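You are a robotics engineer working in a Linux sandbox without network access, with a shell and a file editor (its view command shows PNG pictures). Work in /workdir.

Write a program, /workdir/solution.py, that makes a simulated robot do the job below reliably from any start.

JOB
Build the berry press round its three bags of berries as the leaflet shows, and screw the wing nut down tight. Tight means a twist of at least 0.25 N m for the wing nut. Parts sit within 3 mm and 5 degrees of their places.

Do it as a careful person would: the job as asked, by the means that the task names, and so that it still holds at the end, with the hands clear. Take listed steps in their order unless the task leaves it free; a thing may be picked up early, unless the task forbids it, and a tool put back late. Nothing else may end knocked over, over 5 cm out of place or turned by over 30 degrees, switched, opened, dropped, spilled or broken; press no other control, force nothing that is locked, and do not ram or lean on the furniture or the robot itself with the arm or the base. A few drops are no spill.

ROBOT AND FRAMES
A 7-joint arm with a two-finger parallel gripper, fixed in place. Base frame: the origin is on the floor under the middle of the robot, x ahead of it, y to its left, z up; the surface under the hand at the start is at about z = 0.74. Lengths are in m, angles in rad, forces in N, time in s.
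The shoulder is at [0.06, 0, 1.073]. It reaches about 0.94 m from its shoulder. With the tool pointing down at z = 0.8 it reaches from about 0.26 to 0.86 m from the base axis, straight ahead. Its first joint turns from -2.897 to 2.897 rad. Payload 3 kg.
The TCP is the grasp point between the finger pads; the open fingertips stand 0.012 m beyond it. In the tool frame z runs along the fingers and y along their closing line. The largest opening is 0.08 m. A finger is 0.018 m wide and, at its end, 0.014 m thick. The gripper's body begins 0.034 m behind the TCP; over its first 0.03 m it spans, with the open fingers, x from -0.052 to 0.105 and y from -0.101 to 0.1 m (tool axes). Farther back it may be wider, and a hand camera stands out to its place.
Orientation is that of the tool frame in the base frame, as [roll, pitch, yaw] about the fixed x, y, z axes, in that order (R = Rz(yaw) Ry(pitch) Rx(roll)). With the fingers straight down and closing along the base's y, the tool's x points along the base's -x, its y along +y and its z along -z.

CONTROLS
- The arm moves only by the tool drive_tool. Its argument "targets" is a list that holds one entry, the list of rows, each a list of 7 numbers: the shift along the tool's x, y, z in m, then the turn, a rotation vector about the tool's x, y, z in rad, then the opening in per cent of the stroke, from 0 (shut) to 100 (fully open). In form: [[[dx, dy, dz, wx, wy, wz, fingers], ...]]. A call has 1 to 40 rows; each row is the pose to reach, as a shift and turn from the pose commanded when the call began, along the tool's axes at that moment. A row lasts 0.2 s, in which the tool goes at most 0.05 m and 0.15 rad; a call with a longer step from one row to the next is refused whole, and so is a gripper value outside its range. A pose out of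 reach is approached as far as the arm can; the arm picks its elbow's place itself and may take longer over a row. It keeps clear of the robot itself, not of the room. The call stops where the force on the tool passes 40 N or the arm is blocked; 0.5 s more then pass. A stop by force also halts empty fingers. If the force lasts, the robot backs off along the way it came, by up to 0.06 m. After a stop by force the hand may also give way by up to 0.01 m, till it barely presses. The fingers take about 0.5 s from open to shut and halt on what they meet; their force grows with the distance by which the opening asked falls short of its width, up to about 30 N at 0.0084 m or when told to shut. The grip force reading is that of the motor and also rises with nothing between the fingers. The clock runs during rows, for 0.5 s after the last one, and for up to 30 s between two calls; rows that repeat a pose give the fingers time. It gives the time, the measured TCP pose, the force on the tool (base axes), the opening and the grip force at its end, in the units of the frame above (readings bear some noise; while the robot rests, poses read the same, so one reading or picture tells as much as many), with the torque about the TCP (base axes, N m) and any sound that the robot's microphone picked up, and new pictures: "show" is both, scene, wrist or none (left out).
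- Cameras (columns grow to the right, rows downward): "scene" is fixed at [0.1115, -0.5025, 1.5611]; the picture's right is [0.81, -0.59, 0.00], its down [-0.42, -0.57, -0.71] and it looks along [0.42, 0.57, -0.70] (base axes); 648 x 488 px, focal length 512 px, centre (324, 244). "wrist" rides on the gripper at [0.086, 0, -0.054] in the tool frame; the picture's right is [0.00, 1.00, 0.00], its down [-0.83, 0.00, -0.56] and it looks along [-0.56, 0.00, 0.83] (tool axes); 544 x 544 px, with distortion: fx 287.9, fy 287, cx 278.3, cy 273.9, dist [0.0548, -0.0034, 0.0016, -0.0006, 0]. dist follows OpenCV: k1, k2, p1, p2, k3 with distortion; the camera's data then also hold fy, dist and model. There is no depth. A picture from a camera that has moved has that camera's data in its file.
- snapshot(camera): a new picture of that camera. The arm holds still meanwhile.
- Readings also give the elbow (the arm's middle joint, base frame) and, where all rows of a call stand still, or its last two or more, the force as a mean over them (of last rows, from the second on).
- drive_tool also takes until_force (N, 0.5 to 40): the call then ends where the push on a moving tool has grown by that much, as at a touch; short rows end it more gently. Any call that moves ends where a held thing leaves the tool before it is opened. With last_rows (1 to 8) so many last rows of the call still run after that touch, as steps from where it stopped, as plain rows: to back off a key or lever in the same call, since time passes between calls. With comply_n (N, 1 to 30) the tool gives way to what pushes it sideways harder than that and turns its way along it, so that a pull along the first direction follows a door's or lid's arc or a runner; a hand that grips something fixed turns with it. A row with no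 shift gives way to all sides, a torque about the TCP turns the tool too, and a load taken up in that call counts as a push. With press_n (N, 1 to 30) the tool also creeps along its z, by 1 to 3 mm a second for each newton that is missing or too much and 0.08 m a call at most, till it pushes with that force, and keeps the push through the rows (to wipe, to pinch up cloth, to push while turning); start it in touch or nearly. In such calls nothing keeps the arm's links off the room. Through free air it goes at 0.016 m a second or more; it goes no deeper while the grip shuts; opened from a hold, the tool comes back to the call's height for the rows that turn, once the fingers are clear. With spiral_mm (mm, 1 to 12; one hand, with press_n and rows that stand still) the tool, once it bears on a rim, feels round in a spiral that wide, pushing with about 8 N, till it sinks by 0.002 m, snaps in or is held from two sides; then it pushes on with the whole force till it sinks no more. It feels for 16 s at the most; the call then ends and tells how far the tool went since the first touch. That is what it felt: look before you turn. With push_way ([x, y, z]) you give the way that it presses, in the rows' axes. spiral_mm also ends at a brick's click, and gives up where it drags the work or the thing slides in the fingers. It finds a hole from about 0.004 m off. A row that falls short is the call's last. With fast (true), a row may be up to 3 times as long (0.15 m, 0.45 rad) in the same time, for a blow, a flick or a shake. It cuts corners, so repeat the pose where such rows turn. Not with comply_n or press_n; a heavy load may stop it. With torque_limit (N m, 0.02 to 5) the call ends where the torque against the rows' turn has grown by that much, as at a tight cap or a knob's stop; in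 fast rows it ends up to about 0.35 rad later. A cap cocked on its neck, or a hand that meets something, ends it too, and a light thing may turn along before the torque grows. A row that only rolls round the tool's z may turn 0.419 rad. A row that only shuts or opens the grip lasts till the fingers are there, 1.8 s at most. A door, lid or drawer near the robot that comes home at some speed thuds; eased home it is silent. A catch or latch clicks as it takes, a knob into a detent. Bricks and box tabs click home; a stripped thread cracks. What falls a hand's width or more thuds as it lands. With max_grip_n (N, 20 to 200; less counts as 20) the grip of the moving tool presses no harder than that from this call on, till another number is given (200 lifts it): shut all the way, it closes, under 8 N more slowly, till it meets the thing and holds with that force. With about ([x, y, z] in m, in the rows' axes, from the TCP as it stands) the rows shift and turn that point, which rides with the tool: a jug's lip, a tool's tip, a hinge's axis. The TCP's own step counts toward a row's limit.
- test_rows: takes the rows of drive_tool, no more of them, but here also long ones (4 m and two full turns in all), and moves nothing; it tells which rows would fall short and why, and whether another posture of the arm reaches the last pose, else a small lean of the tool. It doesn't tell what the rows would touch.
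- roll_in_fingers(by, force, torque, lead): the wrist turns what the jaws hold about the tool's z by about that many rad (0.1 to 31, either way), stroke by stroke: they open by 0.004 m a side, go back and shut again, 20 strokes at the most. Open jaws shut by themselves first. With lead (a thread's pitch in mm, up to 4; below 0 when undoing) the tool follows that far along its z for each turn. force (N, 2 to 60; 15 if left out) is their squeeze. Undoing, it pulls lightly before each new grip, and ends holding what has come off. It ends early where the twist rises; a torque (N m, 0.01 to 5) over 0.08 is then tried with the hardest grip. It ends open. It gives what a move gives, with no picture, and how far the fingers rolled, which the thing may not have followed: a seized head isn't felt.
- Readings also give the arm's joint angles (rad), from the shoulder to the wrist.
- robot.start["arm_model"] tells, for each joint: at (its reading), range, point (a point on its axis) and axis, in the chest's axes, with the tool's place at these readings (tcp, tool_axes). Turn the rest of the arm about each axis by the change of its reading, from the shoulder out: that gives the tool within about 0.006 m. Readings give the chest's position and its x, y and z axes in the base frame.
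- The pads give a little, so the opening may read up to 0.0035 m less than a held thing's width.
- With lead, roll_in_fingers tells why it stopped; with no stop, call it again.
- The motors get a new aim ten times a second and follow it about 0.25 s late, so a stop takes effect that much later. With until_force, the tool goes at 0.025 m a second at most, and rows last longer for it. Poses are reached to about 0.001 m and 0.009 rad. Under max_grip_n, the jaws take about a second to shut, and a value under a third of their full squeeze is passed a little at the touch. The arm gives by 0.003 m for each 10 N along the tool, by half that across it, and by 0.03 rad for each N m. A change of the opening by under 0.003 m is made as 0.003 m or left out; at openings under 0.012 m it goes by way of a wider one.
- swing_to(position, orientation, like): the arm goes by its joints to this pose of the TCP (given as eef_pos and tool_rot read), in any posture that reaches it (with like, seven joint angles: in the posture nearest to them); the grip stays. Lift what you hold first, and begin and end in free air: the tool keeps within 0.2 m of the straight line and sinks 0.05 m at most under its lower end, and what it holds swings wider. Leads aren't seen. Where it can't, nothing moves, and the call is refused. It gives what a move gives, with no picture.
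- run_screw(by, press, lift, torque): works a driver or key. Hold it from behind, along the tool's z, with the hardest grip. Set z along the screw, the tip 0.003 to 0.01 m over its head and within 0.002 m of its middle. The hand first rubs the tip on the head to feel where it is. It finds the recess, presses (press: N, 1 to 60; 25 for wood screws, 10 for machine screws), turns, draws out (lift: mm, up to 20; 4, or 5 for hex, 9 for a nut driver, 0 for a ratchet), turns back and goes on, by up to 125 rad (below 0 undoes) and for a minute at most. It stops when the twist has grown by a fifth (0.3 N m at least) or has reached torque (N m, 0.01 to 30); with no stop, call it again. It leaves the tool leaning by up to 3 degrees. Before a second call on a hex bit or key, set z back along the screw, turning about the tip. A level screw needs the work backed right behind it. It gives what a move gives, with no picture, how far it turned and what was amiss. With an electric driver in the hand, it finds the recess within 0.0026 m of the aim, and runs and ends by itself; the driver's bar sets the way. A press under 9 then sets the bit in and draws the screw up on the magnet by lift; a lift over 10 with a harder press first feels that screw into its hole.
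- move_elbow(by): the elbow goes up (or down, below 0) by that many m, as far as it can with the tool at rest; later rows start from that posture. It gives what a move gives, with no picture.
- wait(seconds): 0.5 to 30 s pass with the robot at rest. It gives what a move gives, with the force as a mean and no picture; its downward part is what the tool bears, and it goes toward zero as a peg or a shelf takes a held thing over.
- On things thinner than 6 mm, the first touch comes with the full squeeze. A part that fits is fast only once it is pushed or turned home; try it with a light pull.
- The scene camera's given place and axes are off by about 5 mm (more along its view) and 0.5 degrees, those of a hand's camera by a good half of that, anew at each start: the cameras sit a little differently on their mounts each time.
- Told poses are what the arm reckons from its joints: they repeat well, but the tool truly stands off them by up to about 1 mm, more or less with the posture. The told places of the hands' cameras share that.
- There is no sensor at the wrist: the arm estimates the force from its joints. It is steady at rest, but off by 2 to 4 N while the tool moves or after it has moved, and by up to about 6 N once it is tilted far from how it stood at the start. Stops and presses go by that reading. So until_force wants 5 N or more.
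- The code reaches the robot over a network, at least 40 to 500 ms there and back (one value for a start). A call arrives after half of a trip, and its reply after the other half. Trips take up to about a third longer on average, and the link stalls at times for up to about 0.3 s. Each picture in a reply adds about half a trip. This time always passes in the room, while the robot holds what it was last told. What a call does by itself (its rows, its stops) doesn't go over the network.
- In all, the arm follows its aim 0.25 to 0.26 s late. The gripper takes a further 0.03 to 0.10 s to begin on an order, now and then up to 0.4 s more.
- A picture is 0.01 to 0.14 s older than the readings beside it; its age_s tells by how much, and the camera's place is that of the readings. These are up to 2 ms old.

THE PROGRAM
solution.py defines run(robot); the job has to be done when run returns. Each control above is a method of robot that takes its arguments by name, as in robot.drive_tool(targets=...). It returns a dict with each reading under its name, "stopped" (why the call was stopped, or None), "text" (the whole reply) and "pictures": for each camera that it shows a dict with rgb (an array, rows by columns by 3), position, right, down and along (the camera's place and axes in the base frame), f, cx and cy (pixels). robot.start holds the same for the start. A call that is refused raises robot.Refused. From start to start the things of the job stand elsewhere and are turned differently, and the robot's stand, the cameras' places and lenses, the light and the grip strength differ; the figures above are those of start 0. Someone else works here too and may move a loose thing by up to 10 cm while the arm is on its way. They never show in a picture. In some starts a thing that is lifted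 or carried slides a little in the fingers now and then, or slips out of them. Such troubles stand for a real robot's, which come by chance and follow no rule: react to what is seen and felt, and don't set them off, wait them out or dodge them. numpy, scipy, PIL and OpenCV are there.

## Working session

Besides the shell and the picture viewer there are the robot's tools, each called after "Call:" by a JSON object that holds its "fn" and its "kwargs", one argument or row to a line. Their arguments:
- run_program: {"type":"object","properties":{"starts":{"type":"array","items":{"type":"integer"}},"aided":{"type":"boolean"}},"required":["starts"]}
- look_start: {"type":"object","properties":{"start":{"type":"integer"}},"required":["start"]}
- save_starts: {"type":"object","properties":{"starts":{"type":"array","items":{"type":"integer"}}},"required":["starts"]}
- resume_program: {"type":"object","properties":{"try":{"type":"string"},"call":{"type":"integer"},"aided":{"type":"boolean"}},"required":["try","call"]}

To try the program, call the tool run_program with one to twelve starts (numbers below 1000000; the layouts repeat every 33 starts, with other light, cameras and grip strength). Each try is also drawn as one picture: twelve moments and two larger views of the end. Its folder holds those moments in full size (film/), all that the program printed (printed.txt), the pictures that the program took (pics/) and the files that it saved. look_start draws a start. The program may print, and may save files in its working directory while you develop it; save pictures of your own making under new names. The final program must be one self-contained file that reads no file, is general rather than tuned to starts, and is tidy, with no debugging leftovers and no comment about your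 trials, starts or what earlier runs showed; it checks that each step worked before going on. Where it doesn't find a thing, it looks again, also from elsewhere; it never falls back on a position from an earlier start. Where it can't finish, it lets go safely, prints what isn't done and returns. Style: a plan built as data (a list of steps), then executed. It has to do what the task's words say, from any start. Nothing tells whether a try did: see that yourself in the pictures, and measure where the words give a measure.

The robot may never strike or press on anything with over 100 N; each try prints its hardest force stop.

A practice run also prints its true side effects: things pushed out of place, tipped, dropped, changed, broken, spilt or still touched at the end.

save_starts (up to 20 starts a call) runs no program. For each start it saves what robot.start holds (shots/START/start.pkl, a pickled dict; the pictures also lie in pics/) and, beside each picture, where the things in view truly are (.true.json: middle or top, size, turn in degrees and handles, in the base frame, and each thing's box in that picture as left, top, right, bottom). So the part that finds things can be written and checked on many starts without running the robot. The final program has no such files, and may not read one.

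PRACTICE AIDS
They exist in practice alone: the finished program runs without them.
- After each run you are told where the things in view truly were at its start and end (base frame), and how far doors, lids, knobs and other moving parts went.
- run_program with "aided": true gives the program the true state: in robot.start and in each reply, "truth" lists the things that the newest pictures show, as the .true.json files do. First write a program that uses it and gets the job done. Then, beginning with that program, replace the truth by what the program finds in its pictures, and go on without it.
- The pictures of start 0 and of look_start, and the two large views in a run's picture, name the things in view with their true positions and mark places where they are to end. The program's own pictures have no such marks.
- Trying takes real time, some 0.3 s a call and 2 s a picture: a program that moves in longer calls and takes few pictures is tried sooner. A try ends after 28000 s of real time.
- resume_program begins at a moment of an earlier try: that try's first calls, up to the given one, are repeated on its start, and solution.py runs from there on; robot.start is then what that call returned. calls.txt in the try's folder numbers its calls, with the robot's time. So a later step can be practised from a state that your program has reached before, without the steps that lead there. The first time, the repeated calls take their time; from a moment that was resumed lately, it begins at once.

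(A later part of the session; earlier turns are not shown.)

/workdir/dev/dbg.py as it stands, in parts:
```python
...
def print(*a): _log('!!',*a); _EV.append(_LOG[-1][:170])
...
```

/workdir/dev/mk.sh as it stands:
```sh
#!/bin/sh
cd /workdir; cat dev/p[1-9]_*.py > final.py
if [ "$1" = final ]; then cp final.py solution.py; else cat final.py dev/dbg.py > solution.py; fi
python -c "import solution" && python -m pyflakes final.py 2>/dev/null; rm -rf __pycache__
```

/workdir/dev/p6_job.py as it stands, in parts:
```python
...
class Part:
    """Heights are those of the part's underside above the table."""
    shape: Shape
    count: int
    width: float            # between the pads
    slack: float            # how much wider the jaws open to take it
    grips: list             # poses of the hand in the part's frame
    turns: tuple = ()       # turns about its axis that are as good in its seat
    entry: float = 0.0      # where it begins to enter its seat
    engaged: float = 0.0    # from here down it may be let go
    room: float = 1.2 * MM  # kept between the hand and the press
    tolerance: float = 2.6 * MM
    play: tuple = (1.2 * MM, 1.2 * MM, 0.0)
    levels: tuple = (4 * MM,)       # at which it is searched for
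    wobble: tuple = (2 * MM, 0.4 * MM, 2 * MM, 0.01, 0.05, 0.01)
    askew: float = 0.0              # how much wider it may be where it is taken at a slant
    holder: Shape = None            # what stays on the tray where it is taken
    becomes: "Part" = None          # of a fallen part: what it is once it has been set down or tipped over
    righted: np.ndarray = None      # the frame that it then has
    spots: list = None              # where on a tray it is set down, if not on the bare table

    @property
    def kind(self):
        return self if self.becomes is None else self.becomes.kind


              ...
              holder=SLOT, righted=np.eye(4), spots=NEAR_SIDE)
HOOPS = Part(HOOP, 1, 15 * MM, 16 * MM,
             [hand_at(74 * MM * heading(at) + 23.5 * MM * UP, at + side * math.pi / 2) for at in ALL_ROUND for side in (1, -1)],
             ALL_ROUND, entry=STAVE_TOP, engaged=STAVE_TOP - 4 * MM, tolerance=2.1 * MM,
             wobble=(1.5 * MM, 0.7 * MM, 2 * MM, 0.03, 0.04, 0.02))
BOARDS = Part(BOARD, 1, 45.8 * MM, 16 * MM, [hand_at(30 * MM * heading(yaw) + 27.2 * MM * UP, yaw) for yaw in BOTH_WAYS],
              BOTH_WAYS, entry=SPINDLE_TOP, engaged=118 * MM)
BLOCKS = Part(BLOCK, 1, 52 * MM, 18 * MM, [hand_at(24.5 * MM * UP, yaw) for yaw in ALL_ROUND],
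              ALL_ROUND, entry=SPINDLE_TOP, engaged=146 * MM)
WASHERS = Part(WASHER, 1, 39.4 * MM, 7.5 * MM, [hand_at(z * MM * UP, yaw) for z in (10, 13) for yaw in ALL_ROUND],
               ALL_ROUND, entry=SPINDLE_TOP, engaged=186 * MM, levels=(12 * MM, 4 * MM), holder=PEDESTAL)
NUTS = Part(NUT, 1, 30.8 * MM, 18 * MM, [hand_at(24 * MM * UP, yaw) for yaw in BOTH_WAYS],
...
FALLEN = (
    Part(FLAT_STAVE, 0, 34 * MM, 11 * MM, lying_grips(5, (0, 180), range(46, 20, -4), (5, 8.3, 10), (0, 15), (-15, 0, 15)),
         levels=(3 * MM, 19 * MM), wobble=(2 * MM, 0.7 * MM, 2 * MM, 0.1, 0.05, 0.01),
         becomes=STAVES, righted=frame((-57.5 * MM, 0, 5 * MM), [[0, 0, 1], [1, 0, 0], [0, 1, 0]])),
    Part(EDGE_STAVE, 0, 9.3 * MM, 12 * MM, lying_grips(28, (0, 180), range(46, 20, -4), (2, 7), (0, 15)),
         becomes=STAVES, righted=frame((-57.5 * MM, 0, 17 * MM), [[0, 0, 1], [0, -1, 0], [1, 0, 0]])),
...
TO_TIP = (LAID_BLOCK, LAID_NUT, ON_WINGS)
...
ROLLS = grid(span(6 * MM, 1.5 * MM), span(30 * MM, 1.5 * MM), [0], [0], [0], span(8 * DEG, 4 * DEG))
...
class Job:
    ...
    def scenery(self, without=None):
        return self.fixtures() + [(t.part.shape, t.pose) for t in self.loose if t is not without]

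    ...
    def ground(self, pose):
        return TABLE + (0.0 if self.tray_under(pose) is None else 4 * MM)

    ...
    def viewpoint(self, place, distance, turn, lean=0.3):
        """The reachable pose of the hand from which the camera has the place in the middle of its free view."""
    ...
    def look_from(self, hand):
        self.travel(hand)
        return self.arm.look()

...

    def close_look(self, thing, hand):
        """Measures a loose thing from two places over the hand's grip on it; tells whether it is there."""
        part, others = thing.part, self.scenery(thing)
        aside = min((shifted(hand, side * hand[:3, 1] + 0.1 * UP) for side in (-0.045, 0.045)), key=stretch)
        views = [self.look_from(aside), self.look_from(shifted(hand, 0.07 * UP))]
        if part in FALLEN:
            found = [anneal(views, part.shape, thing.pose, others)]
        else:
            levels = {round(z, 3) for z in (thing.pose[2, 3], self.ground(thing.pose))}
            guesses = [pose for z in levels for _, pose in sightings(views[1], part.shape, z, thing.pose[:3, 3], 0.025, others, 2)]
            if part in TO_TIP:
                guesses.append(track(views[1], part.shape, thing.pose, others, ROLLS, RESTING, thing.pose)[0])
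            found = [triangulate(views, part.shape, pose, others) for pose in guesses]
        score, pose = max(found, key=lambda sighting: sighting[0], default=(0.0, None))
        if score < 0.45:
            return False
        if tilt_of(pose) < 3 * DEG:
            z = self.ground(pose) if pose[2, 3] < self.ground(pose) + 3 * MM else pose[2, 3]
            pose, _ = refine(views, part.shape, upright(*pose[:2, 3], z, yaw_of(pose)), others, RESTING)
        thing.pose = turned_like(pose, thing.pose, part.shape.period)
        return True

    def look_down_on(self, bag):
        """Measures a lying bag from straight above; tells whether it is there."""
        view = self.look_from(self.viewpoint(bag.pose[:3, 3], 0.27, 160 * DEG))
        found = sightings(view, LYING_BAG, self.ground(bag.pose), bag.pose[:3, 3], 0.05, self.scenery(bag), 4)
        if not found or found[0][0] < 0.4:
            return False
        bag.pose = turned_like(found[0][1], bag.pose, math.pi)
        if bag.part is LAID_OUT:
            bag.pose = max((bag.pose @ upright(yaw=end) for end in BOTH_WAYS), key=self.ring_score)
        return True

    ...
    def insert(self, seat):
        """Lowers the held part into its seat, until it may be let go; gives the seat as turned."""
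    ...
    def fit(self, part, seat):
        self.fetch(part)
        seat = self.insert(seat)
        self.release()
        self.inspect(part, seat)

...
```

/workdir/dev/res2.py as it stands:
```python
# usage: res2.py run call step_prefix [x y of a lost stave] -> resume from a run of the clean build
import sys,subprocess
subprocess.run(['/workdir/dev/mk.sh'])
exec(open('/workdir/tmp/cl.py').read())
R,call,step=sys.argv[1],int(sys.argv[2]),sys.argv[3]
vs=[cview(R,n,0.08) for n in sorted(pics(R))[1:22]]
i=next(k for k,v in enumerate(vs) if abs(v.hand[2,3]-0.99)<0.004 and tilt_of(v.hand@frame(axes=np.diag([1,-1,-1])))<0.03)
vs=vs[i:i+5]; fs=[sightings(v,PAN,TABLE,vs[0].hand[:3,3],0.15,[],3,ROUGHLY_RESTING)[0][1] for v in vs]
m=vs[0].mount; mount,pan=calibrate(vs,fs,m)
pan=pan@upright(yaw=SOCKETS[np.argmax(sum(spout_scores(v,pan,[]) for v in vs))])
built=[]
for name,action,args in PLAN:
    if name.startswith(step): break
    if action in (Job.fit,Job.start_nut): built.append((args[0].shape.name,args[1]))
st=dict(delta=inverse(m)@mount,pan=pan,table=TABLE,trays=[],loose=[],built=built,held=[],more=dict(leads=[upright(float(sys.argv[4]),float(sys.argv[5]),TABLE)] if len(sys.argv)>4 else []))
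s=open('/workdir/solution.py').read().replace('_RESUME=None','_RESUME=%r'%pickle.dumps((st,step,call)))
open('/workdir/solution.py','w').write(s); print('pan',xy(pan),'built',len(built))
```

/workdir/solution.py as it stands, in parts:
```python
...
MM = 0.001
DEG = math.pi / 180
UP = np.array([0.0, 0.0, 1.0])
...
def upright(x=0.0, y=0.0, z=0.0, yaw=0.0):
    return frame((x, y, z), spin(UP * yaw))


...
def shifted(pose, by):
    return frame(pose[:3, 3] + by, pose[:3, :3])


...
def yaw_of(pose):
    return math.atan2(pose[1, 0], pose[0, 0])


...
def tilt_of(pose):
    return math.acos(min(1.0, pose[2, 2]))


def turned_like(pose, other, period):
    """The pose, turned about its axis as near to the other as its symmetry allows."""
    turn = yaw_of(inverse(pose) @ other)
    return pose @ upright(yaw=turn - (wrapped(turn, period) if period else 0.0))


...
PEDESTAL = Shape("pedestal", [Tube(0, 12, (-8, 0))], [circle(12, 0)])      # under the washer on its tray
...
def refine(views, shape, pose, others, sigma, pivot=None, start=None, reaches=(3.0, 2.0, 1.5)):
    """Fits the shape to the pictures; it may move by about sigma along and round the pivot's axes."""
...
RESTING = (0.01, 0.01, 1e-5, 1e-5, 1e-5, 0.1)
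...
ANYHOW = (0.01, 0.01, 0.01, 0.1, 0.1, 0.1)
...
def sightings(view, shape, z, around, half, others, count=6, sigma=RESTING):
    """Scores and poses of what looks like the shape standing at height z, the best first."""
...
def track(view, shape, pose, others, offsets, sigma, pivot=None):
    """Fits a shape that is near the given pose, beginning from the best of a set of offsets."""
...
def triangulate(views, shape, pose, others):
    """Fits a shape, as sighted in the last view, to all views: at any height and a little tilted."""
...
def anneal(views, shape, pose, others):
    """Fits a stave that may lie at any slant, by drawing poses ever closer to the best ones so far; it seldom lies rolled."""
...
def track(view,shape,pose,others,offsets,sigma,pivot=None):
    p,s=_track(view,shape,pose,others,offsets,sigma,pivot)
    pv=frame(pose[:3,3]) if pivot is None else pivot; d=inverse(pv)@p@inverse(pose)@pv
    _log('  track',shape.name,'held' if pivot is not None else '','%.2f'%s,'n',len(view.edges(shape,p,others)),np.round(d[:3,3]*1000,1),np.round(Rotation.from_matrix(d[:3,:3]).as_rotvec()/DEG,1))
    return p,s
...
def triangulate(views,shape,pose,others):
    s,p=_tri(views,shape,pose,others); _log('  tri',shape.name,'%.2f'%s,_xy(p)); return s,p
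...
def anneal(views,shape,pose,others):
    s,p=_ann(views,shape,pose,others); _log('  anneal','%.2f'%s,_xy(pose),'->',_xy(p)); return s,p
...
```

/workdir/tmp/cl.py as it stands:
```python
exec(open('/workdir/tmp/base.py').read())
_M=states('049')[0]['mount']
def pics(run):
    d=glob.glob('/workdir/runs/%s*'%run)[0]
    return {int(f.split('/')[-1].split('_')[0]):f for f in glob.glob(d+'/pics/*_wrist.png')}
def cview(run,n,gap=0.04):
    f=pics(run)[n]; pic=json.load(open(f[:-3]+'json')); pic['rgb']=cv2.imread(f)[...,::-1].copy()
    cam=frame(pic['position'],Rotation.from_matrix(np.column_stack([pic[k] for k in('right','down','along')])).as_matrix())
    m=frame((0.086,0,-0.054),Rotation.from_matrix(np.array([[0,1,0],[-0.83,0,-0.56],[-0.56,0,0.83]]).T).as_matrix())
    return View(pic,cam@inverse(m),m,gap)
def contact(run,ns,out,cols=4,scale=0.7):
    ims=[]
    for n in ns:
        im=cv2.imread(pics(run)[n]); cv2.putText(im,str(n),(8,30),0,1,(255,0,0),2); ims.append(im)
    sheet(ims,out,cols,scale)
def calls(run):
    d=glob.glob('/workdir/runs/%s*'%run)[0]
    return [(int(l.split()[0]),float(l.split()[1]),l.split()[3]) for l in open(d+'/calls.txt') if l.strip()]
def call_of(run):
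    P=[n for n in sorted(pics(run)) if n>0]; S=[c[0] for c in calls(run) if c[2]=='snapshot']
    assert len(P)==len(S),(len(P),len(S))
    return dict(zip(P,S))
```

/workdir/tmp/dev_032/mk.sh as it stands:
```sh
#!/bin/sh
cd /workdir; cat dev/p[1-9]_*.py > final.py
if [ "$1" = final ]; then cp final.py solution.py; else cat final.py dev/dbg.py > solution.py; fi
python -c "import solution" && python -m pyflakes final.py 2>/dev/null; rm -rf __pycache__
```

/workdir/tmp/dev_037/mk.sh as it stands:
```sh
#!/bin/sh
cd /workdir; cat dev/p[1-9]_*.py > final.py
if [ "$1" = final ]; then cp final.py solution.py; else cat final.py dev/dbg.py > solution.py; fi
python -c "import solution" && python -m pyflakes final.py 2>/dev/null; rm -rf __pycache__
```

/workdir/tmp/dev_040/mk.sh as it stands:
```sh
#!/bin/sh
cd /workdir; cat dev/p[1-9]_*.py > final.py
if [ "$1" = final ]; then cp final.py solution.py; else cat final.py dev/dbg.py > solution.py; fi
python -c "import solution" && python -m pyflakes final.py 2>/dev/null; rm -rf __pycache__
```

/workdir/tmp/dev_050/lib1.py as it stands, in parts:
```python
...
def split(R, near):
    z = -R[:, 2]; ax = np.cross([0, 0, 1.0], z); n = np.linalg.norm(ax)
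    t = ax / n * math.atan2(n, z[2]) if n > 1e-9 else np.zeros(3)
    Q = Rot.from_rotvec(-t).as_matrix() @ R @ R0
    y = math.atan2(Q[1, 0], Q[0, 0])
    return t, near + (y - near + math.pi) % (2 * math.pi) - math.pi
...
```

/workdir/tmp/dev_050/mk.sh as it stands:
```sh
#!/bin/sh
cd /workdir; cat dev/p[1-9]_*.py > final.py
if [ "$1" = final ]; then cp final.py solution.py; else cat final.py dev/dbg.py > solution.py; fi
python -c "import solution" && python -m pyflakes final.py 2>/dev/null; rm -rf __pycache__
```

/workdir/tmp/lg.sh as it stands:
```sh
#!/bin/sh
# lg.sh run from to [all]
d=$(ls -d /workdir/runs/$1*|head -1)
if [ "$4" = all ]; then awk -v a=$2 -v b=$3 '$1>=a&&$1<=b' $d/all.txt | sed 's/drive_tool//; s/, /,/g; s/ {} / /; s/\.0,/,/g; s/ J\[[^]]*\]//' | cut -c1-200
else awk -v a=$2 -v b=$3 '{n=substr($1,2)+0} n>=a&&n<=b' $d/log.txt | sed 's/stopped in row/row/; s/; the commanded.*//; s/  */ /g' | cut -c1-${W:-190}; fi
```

```bash
cd /workdir && W=150 tmp/lg.sh 052 280 335 | grep -v "track pan" | head -40; sed -n '/^31[3-9] /p' runs/052_start145/all.txt | cut -c1-210
```

```text
[281 0s] stop {'seconds': 0.5} [0.6555, 0.0158, 0.9418] F [0.2, -0.1, -1.7] T [-0.17, 0.06, 0.0] gap 0.0 
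[282 562s] STEP put the hoop over the staves
[288 574s] stock True pan (534.4 172.3 740.0 y-97.1 t0.0) trays ['(575.1 -160.9 740.0 y9.9 t0.0)', '(602.8 459.1 740.0 y-0.1 t0.0)'] ['washer(580 -257
[292 591s] tri hoop 0.40 (658.2 -36.8 743.5 y-0.0 t3.1)
[292 591s] tri hoop 0.43 (673.4 -38.9 748.7 y-0.0 t2.0)
[292 591s] close False hoop (674.5 -36.0 744.0 y-0.0 t0.0) hand (661.7 -109.0 837.4 y-9.9 t0.2)
[292 591s] !! put the hoop over the staves: the hoop is not where it was seen
[298 603s] stock True pan (534.4 172.3 740.0 y-97.1 t0.0) trays ['(606.2 456.6 740.0 y0.1 t0.0)', '(575.1 -160.7 740.0 y9.9 t0.0)'] ['washer(580 -256 
[302 620s] tri hoop 0.43 (674.1 -36.1 744.3 y-0.0 t0.8)
[302 620s] tri hoop 0.26 (643.5 -37.5 731.3 y-0.0 t0.3)
[302 620s] close False hoop (673.7 -47.8 744.0 y-0.0 t0.0) hand (660.7 -120.5 837.4 y-10.1 t0.2)
[302 620s] !! put the hoop over the staves: the hoop is not where it was seen
[308 632s] stock True pan (534.4 172.3 740.0 y-97.1 t0.0) trays ['(602.9 456.3 740.0 y-0.0 t0.0)', '(575.0 -161.2 740.0 y9.8 t0.0)'] ['washer(580 -257
[312 648s] tri hoop 0.62 (674.3 -39.1 743.8 y0.0 t1.7)
[312 648s] tri hoop 0.39 (662.2 -45.4 746.7 y0.0 t1.0)
[312 648s] close True hoop (674.0 -38.7 744.0 y0.0 t0.0) hand (676.5 46.8 837.7 y0.1 t0.0)
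[319 663s] !! put the hoop over the staves: the fingers missed the hoop
[323 671s] tri hoop 0.57 (676.4 -32.3 753.3 y-0.0 t4.1)
[323 671s] tri hoop 0.46 (670.5 -36.1 744.9 y0.0 t1.3)
[323 671s] close True hoop (676.4 -32.3 753.3 y-0.1 t4.1) hand (600.4 -38.2 837.3 y-89.8 t0.1)
[328 680s] stop {'until_force': 10} [0.7518, -0.0313, 0.7879] F [-0.2, -0.1, -0.7] T [-0.02, 0.05, 0.07] gap 0.0308 row 8: touch
[330 685s] !! put the hoop over the staves: the fingers missed the hoop
[330 685s] STEP let go
[331 688s] !! Not done: put the hoop over the staves
313 653.0 drive_tool n13 last[-15.8, 158.2, 54.6, 0.0, -0.0, 10.0, 38.8] {} -> [661.8, -111.3, 782.7] rpy[0.2, -0.1, 170.1] F[0.1, -2.6, -2.3] T[0.31, -0.06, 0.02] gap 0.0312 J[-0.58, 0.7, 0.39, 1.94, -0.44, 0.
314 654.6 drive_tool n4 last[-0.6, 0.4, 0.0, 0.0, 0.0, 0.0, 38.8] {} -> [660.3, -112.3, 783.1] rpy[0.2, -0.1, 170.1] F[1.0, -0.2, -1.4] T[0.03, 0.19, 0.07] gap 0.0312 J[-0.58, 0.69, 0.39, 1.95, -0.44, 0.59, -2.
315 656.3 drive_tool n4 last[0.7, -0.9, -0.0, 0.0, 0.0, 0.0, 38.8] {} -> [661.5, -111.4, 782.7] rpy[0.2, -0.1, 170.1] F[1.3, -0.6, 0.1] T[-0.05, 0.24, -0.09] gap 0.0312 J[-0.58, 0.7, 0.39, 1.94, -0.45, 0.59, -2
316 658.8 drive_tool n7 last[0.0, -0.0, 15.2, 0.0, 0.0, -0.0, 38.8] {'until_force': 10} -> [661.3, -110.6, 767.5] rpy[0.2, -0.1, 170.1] F[1.3, -2.6, -0.3] T[0.21, 0.08, 0.04] gap 0.0312 J[-0.56, 0.73, 0.37, 1.9
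317 660.2 drive_tool n2 last[0.0, 0.0, 0.0, 0.0, 0.0, 0.0, 0.0] {} -> [661.2, -110.7, 767.1] rpy[-0.0, -0.1, 170.1] F[-0.1, -0.3, -1.6] T[-0.16, 0.02, -0.01] gap 0.0049 J[-0.56, 0.73, 0.37, 1.93, -0.47, 0.56, -
318 661.7 drive_tool n2 last[0.0, 0.0, 0.0, 0.0, 0.0, 0.0, 38.8] {} -> [661.1, -110.7, 768.1] rpy[-0.0, -0.1, 170.1] F[1.1, -0.6, -2.3] T[-0.05, 0.14, -0.09] gap 0.0308 J[-0.56, 0.72, 0.37, 1.93, -0.46, 0.57, -
319 663.4 drive_tool n4 last[-0.0, 0.0, -50.0, 0.0, 0.0, 0.0, 38.8] {} -> [661.1, -110.6, 817.9] rpy[-0.0, -0.1, 170.1] F[0.8, -0.8, -2.4] T[-0.05, 0.17, -0.04] gap 0.0308 J[-0.61, 0.62, 0.43, 1.96, -0.42, 0.64
```

```bash
cd /workdir && python - <<'E'
import glob,re,numpy as np,collections
S=collections.defaultdict(list)
for d in sorted(glob.glob('runs/03[27]_start*')+glob.glob('runs/040_start*')):
    best=collections.defaultdict(lambda:(0,0))
    for l in open(d+'/log.txt'):
        m=re.match(r'\[(\d+) \d+s\] +tri (\D+) ([\d.-]+) .* t([\d.]+)\)',l)
        if m: k=(m.group(1),m.group(2)); best[k]=max(best[k],(float(m.group(3)),float(m.group(4))))
    for (n,name),s in best.items(): S[name].append(s)
for k,v in S.items():
    v=np.array(v); print(k,len(v),'score pct 2,5,10,25,50',np.percentile(v[:,0],[2,5,10,25,50]).round(2),'tilt pct 50,90,98',np.percentile(v[:,1],[50,90,98]).round(1))
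E
```

```text
bag 111 score pct 2,5,10,25,50 [0.65 0.68 0.69 0.71 0.73] tilt pct 50,90,98 [0.3 0.7 0.9]
stave 356 score pct 2,5,10,25,50 [0.66 0.73 0.75 0.79 0.82] tilt pct 50,90,98 [0.3 0.6 1.2]
hoop 33 score pct 2,5,10,25,50 [0.86 0.86 0.87 0.89 0.9 ] tilt pct 50,90,98 [0.2 0.4 0.6]
board 36 score pct 2,5,10,25,50 [0.62 0.84 0.86 0.87 0.88] tilt pct 50,90,98 [0.5 0.8 2.8]
block 34 score pct 2,5,10,25,50 [0.83 0.85 0.85 0.86 0.86] tilt pct 50,90,98 [0.3 0.5 0.8]
washer 37 score pct 2,5,10,25,50 [0.86 0.86 0.87 0.88 0.89] tilt pct 50,90,98 [ 1.   8.5 19. ]
nut 35 score pct 2,5,10,25,50 [0.18 0.53 0.68 0.71 0.73] tilt pct 50,90,98 [0.9 1.7 5.1]
```

```bash
cd /workdir && export OMP_NUM_THREADS=1 && python - <<'E'
import sys; sys.path.insert(0,'dev'); from ed import *
cut('p6_job.py',"    def close_look(self","    def look_down_on(",'''    def close_look(self, thing, hand):
        """Measures a loose thing from two places over the hand's grip on it, and from farther off if in doubt; tells whether it is there."""
        part, others = thing.part, self.scenery(thing)
        aside = min((shifted(hand, side * hand[:3, 1] + 0.1 * UP) for side in (-0.045, 0.045)), key=stretch)
        views = [self.look_from(aside), self.look_from(shifted(hand, 0.07 * UP))]
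        if part in FALLEN:
            score, pose = anneal(views, part.shape, thing.pose, others)
        else:
            score, pose = self.best_fit(views, thing, 0.025)
            if score < part.sure:
                wide = [self.look_from(self.viewpoint(thing.pose[:3, 3], 0.29, turn, 0.0)) for turn in (150 * DEG, 20 * DEG)]
                score, pose = max((score, pose), self.best_fit(wide, thing, 0.1), key=lambda fit: fit[0])
                if score > 0.45:
                    pose, _ = refine(views + wide, part.shape, pose, others, ANYHOW)
        if score < 0.45:
            return False
        if tilt_of(pose) < 3 * DEG:
            z = self.ground(pose) if pose[2, 3] < self.ground(pose) + 3 * MM else pose[2, 3]
            pose, _ = refine(views, part.shape, upright(*pose[:2, 3], z, yaw_of(pose)), others, RESTING)
        thing.pose = turned_like(pose, thing.pose, part.shape.period)
        return True

    def best_fit(self, views, thing, half):
        """The score and pose of the best fit to the views within this distance of where the thing was."""
        shape, others = thing.part.shape, self.scenery(thing)
        levels = {round(z, 3) for z in (thing.pose[2, 3], self.ground(thing.pose))}
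        guesses = [pose for z in levels for _, pose in sightings(views[-1], shape, z, thing.pose[:3, 3], half, others, 2)]
        if thing.part in TO_TIP:
            guesses.append(track(views[-1], shape, thing.pose, others, ROLLS, RESTING, thing.pose)[0])
        return max((triangulate(views, shape, pose, others) for pose in guesses), key=lambda fit: fit[0], default=(0.0, None))

''')
sub('p6_job.py',
("""    levels: tuple = (4 * MM,)       # at which it is searched for
""","""    levels: tuple = (4 * MM,)       # at which it is searched for
    sure: float = 0.62              # a fit that scores less is in doubt
"""),
("HOOP, 1, 15 * MM, 16 * MM","HOOP, 1, 15 * MM, 24 * MM"),
("tolerance=2.1 * MM,\n","tolerance=2.1 * MM, sure=0.78,\n"),
("engaged=118 * MM)","engaged=118 * MM, sure=0.78)"),
("engaged=146 * MM)","engaged=146 * MM, sure=0.75)"),
("levels=(12 * MM, 4 * MM), holder=PEDESTAL)","levels=(12 * MM, 4 * MM), sure=0.75, holder=PEDESTAL)"))
E
python dev/res2.py 051_start145 280 'put the hoop' && echo '_STOP="lay the"; ATTEMPTS=4' >> solution.py
```

```text
pan (534.4 172.3 740.0 y-97.1 t0.0) built 13
```

Call:
{"fn": "resume_program", "kwargs": {
  "try": "051_start145",
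  "call": 280
}}

```text
start 145: the program ran to its end; ended at 630 s after 30 calls; force stops 0; side effects: none; picture: runs/053_start145/film.png
truly, at the start (base frame, m): berry press pan middle [0.532, 0.157, 0.837], turned -7.0 degrees; muslin berry bag middle [0.71, 0.545, 0.783], turned -90.0 degrees; muslin berry bag middle [0.71, 0.455, 0.783], turned -90.0 degrees; muslin berry bag middle [0.71, 0.365, 0.783], turned -90.0 degrees; press stave middle [0.53, 0.555, 0.801], turned -90.0 degrees; press stave middle [0.53, 0.505, 0.801], turned -90.0 degrees; press stave middle [0.53, 0.455, 0.801], turned -90.0 degrees; press stave middle [0.53, 0.405, 0.801], turned -90.0 degrees; press stave middle [0.53, 0.355, 0.801], turned -90.0 degrees; press stave middle [0.615, 0.555, 0.801], turned -90.0 degrees; press stave middle [0.615, 0.505, 0.801], turned -90.0 degrees; press stave middle [0.615, 0.455, 0.801], turned -90.0 degrees; press stave middle [0.615, 0.405, 0.801], turned -90.0 degrees; press stave middle [0.615, 0.355, 0.801], turned -90.0 degrees; basket hoop middle [0.632, -0.106, 0.754], turned -80.0 degrees; pressing board middle [0.471, -0.117, 0.758], turned -80.0 degrees
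truly, at the end (base frame, m): berry press pan middle [0.532, 0.157, 0.837], turned -7.0 degrees; muslin berry bag middle [0.561, 0.152, 0.815], turned 54.0 degrees; muslin berry bag middle [0.537, 0.207, 0.815], turned -128.0 degrees; muslin berry bag middle [0.502, 0.16, 0.815], turned -40.0 degrees; press stave middle [0.473, 0.201, 0.834], turned -25.0 degrees; press stave middle [0.543, 0.242, 0.833], turned -97.0 degrees; press stave middle [0.597, 0.143, 0.833], turned -25.0 degrees; press stave middle [0.567, 0.111, 0.833], turned 119.0 degrees; press stave middle [0.525, 0.103, 0.833], turned -97.0 degrees; press stave middle [0.486, 0.121, 0.833], turned -133.0 degrees; press stave middle [0.465, 0.159, 0.833], turned -170.0 degrees; press stave middle [0.5, 0.234, 0.833], turned -61.0 degrees; press stave middle [0.581, 0.223, 0.833], turned -133.0 degrees; press stave middle [0.602, 0.185, 0.833], turned -169.0 degrees; basket hoop middle [0.534, 0.172, 0.884], turned -76.0 degrees; pressing board middle [0.471, -0.117, 0.758], turned -80.0 degrees
[310 630s] !! The press is built and the wing nut is tight.
cpu 11
```

```bash
cd /workdir && W=130 tmp/lg.sh 053 280 335 | grep -v "track pan" | head -30
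```

```text
[281 0s] stop {'seconds': 0.5} [0.6555, 0.0158, 0.9418] F [0.2, -0.1, -1.7] T [-0.17, 0.06, 0.0] gap 0.0 
[282 562s] STEP put the hoop over the staves
[288 574s] stock True pan (534.4 172.3 740.0 y-97.1 t0.0) trays ['(605.8 455.9 740.0 y0.0 t0.0)', '(575.1 -160.9 740.0 y9.9 t0.0)'
[292 592s] tri hoop 0.47 (673.6 -37.1 743.3 y-0.0 t0.5)
[292 592s] tri hoop 0.40 (658.7 -36.4 743.9 y-0.0 t2.7)
[296 601s] tri hoop 0.83 (671.4 -42.4 750.4 y-0.2 t7.4)
[296 601s] tri hoop 0.36 (684.9 -30.2 740.0 y-0.6 t2.0)
[296 601s] close True hoop (672.1 -41.5 751.1 y-0.7 t9.7) hand (671.4 -40.0 962.4 y-163.5 t0.1)
[303 617s] track hoop held 0.75 n 110 [-0.5 -0.8 -1.9] [-0.1 -1.2 -0.4]
[303 617s] held (-1.6 -74.8 21.9 y-120.4 t1.2)
[306 620s] stop {'until_force': 9.0} [0.4675, 0.2048, 0.9031] F [-0.1, 0.3, -1.4] T [-0.04, 0.16, 0.15] gap 0.0148 row 9: touch
[306 624s] in (0.7 0.1 7.8 y0.0 t0.0) F [-0.1, 0.3, -1.4]
[309 628s] track hoop 0.91 n 307 [ 0.5 -0.5 -0.1] [-0.1 0.1 0. ]
[309 628s] STEP let go
[310 630s] !! The press is built and the wing nut is tight.
```

```bash
cd /workdir && export OMP_NUM_THREADS=1 && python dev/res2.py 051_start146 277 'stand stave 10' 0.56 0.5 && echo '_STOP="leave the st"; ATTEMPTS=4' >> solution.py
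```

```text
pan (568.1 143.1 740.0 y-167.7 t0.0) built 12
```

Call:
{"fn": "resume_program", "kwargs": {
  "try": "051_start146",
  "call": 277
}}

```text
start 146: the program ran to its end; ended at 843 s after 95 calls; force stops 0; side effects: none; picture: runs/054_start146/film.png
truly, at the start (base frame, m): berry press pan middle [0.552, 0.139, 0.837], turned -78.0 degrees; muslin berry bag middle [0.698, 0.531, 0.783], turned -95.0 degrees; muslin berry bag middle [0.69, 0.442, 0.783], turned -95.0 degrees; muslin berry bag middle [0.682, 0.352, 0.783], turned -95.0 degrees; press stave middle [0.52, 0.557, 0.801], turned -95.0 degrees; press stave middle [0.515, 0.507, 0.801], turned -95.0 degrees; press stave middle [0.511, 0.457, 0.801], turned -95.0 degrees; press stave middle [0.507, 0.408, 0.801], turned -95.0 degrees; press stave middle [0.502, 0.358, 0.801], turned -95.0 degrees; press stave middle [0.605, 0.55, 0.801], turned -95.0 degrees; press stave middle [0.6, 0.5, 0.801], turned -95.0 degrees; press stave middle [0.596, 0.45, 0.801], turned -95.0 degrees; press stave middle [0.591, 0.4, 0.801], turned -95.0 degrees; press stave middle [0.587, 0.35, 0.801], turned -95.0 degrees; basket hoop middle [0.632, -0.148, 0.754], turned -80.0 degrees; pressing board middle [0.471, -0.159, 0.758], turned -80.0 degrees
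truly, at the end (base frame, m): berry press pan middle [0.552, 0.139, 0.837], turned -78.0 degrees; muslin berry bag middle [0.557, 0.11, 0.815], turned -3.0 degrees; muslin berry bag middle [0.601, 0.151, 0.815], turned 167.0 degrees; muslin berry bag middle [0.543, 0.169, 0.815], turned -23.0 degrees; press stave middle [0.574, 0.212, 0.833], turned -96.0 degrees; press stave middle [0.635, 0.157, 0.833], turned -168.0 degrees; press stave middle [0.603, 0.082, 0.833], turned 120.0 degrees; press stave middle [0.52, 0.091, 0.833], turned -132.0 degrees; press stave middle [0.498, 0.128, 0.833], turned -168.0 degrees; press stave middle [0.532, 0.203, 0.833], turned 120.0 degrees; press stave middle [0.503, 0.171, 0.833], turned 156.0 degrees; press stave middle [0.614, 0.195, 0.833], turned -132.0 degrees; press stave middle [0.631, 0.115, 0.833], turned -24.0 degrees; press stave middle [0.56, 0.073, 0.833], turned -96.0 degrees; basket hoop middle [0.632, -0.148, 0.754], turned -80.0 degrees; pressing board middle [0.471, -0.159, 0.758], turned -80.0 degrees
[309 655s] !! stand stave 10 in its socket: no stave is to be seen
[372 843s] !! The press is built and the wing nut is tight.
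cpu 150
```

```bash
cd /workdir && W=150 tmp/lg.sh 054 285 400 | grep -v "track pan\|anneal" | head -40
```

```text
[293 614s] stock False pan (568.1 143.1 740.0 y-167.7 t0.0) trays ['(569.4 -204.0 740.0 y10.0 t0.0)', '(583.3 449.7 740.0 y-5.0 t0.0)'] ['hoop(630 -14
[309 655s] stock False pan (568.1 143.1 740.0 y-167.7 t0.0) trays ['(571.6 -203.4 740.0 y10.1 t0.0)', '(583.1 451.2 740.0 y-4.9 t0.0)'] ['hoop(632 -14
[309 655s] !! stand stave 10 in its socket: no stave is to be seen
[321 743s] stock True pan (568.1 143.1 740.0 y-167.7 t0.0) trays ['(570.2 -203.7 740.0 y10.0 t0.0)', '(583.3 449.5 740.0 y-5.0 t0.0)'] ['fallen stave0
[325 759s] close True fallen stave (489.2 572.1 758.5 y37.7 t24.7) hand (467.9 554.8 831.8 y-141.6 t6.4)
[335 783s] track fallen stave held 0.96 n 96 [-1. 0.1 0.9] [-0.5 -1. 0.3]
[335 783s] held (-27.1 -1.2 10.2 y0.3 t14.5)
[337 785s] stop {'until_force': 7} [0.3349, 0.4519, 0.8225] F [-1.8, 1.4, 3.5] T [0.4, 0.34, -0.06] gap 0.0339 row 6: touch
[340 794s] stood (340.0 450.0 740.0 y80.0 t0.0)
[342 795s] stop {'position': [0.32022391143303325, 0.42694673662939836, 1.153], 'orientation': [-3.141592653589793, 0.0, -2.118171641887522], 'like': 
[346 803s] tri stave 0.74 (340.2 452.0 739.7 y80.1 t0.4)
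[346 803s] tri stave 0.74 (340.2 452.0 739.7 y80.1 t0.4)
[346 803s] close True stave (339.9 451.3 740.0 y80.1 t0.0) hand (339.9 450.5 926.5 y-100.0 t0.2)
[354 817s] track stave held 0.77 n 71 [ 0.5 0.2 -0.4] [ 0.3 -0.6 0.1]
[354 817s] held (0.9 -0.6 116.0 y-179.8 t0.4)
[359 823s] stop {'until_force': 9.0} [0.505, 0.1721, 0.9057] F [0.2, 1.9, 0.4] T [-0.02, 0.04, 0.11] gap 0.009 row 6: touch
[362 829s] track stave held 0.81 n 71 [-0.1 -0. -0.2] [-0.4 -0.8 -0.1]
[362 829s] held (1.4 0.2 115.9 y-179.9 t0.2)
[368 838s] in (-0.0 -0.5 8.2 y0.1 t0.2) F [0.7, 1.7, -0.7]
[371 842s] track stave 0.84 n 104 [ 0.1 -0.6 2. ] [ 0.1 -0.2 -0.6]
[371 842s] STEP let go
[372 843s] !! The press is built and the wing nut is tight.
```

```bash
cd /workdir && dev/mk.sh && cat > tmp/stress.py <<'E'
_DROP=(dict(bag=0.22,stave=0.22,hoop=0.4,board=0.4,block=0.4,washer=0.4,nut=0.4),8); _STOP="screw the"
E
cat tmp/stress.py >> solution.py && sed -i "s/_print('\\\\n'.join(_EV\[-6:\]))/_print(_EV[-1][:110])/" solution.py && grep -n "_print(" solution.py | cut -c1-120 && python -c "import solution"; rm -rf __pycache__; cat > tmp/ev.py <<'E'
import sys,glob,re,itertools
for d in sorted(glob.glob('/workdir/runs/%s_start*'%sys.argv[1]),key=lambda d:int(d.split('start')[-1])):
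    out=[]
    for l in open(d+'/log.txt'):
        m=re.match(r'\[(\d+) \d+s\] !! (.*)',l)
        if m:
            t=m.group(2)
            if 'slipped' in t and out and out[-1][1].startswith('DROP'): continue
            t=t if t.startswith('DROP') else 'NOT DONE' if t.startswith('Not done') else t.split(': ',1)[-1]
            for a,b in (('is not where it was seen','?'),('the ',''),('is to be seen','seen'),('up ','^'),(' aside ','>'),('press is built and wing nut is tight.','OK'),(' out of fingers',''),('does not','not')): t=t.replace(a,b)
            out.append((m.group(1),t[:44]))
        if 'Traceback' in l: out.append(('','CRASH'))
    g=[(k,list(v)) for k,v in itertools.groupby(out,key=lambda o:o[1])]
    print(d.split('start')[-1]+':','; '.join('%s %s%s'%(v[0][0],k,' x%d'%len(v) if len(v)>1 else '') for k,v in g))
E
```

```text
1818:    _print(_EV[-1][:110]); _print('cpu %.0f'%(_tm.process_time()-t))
```

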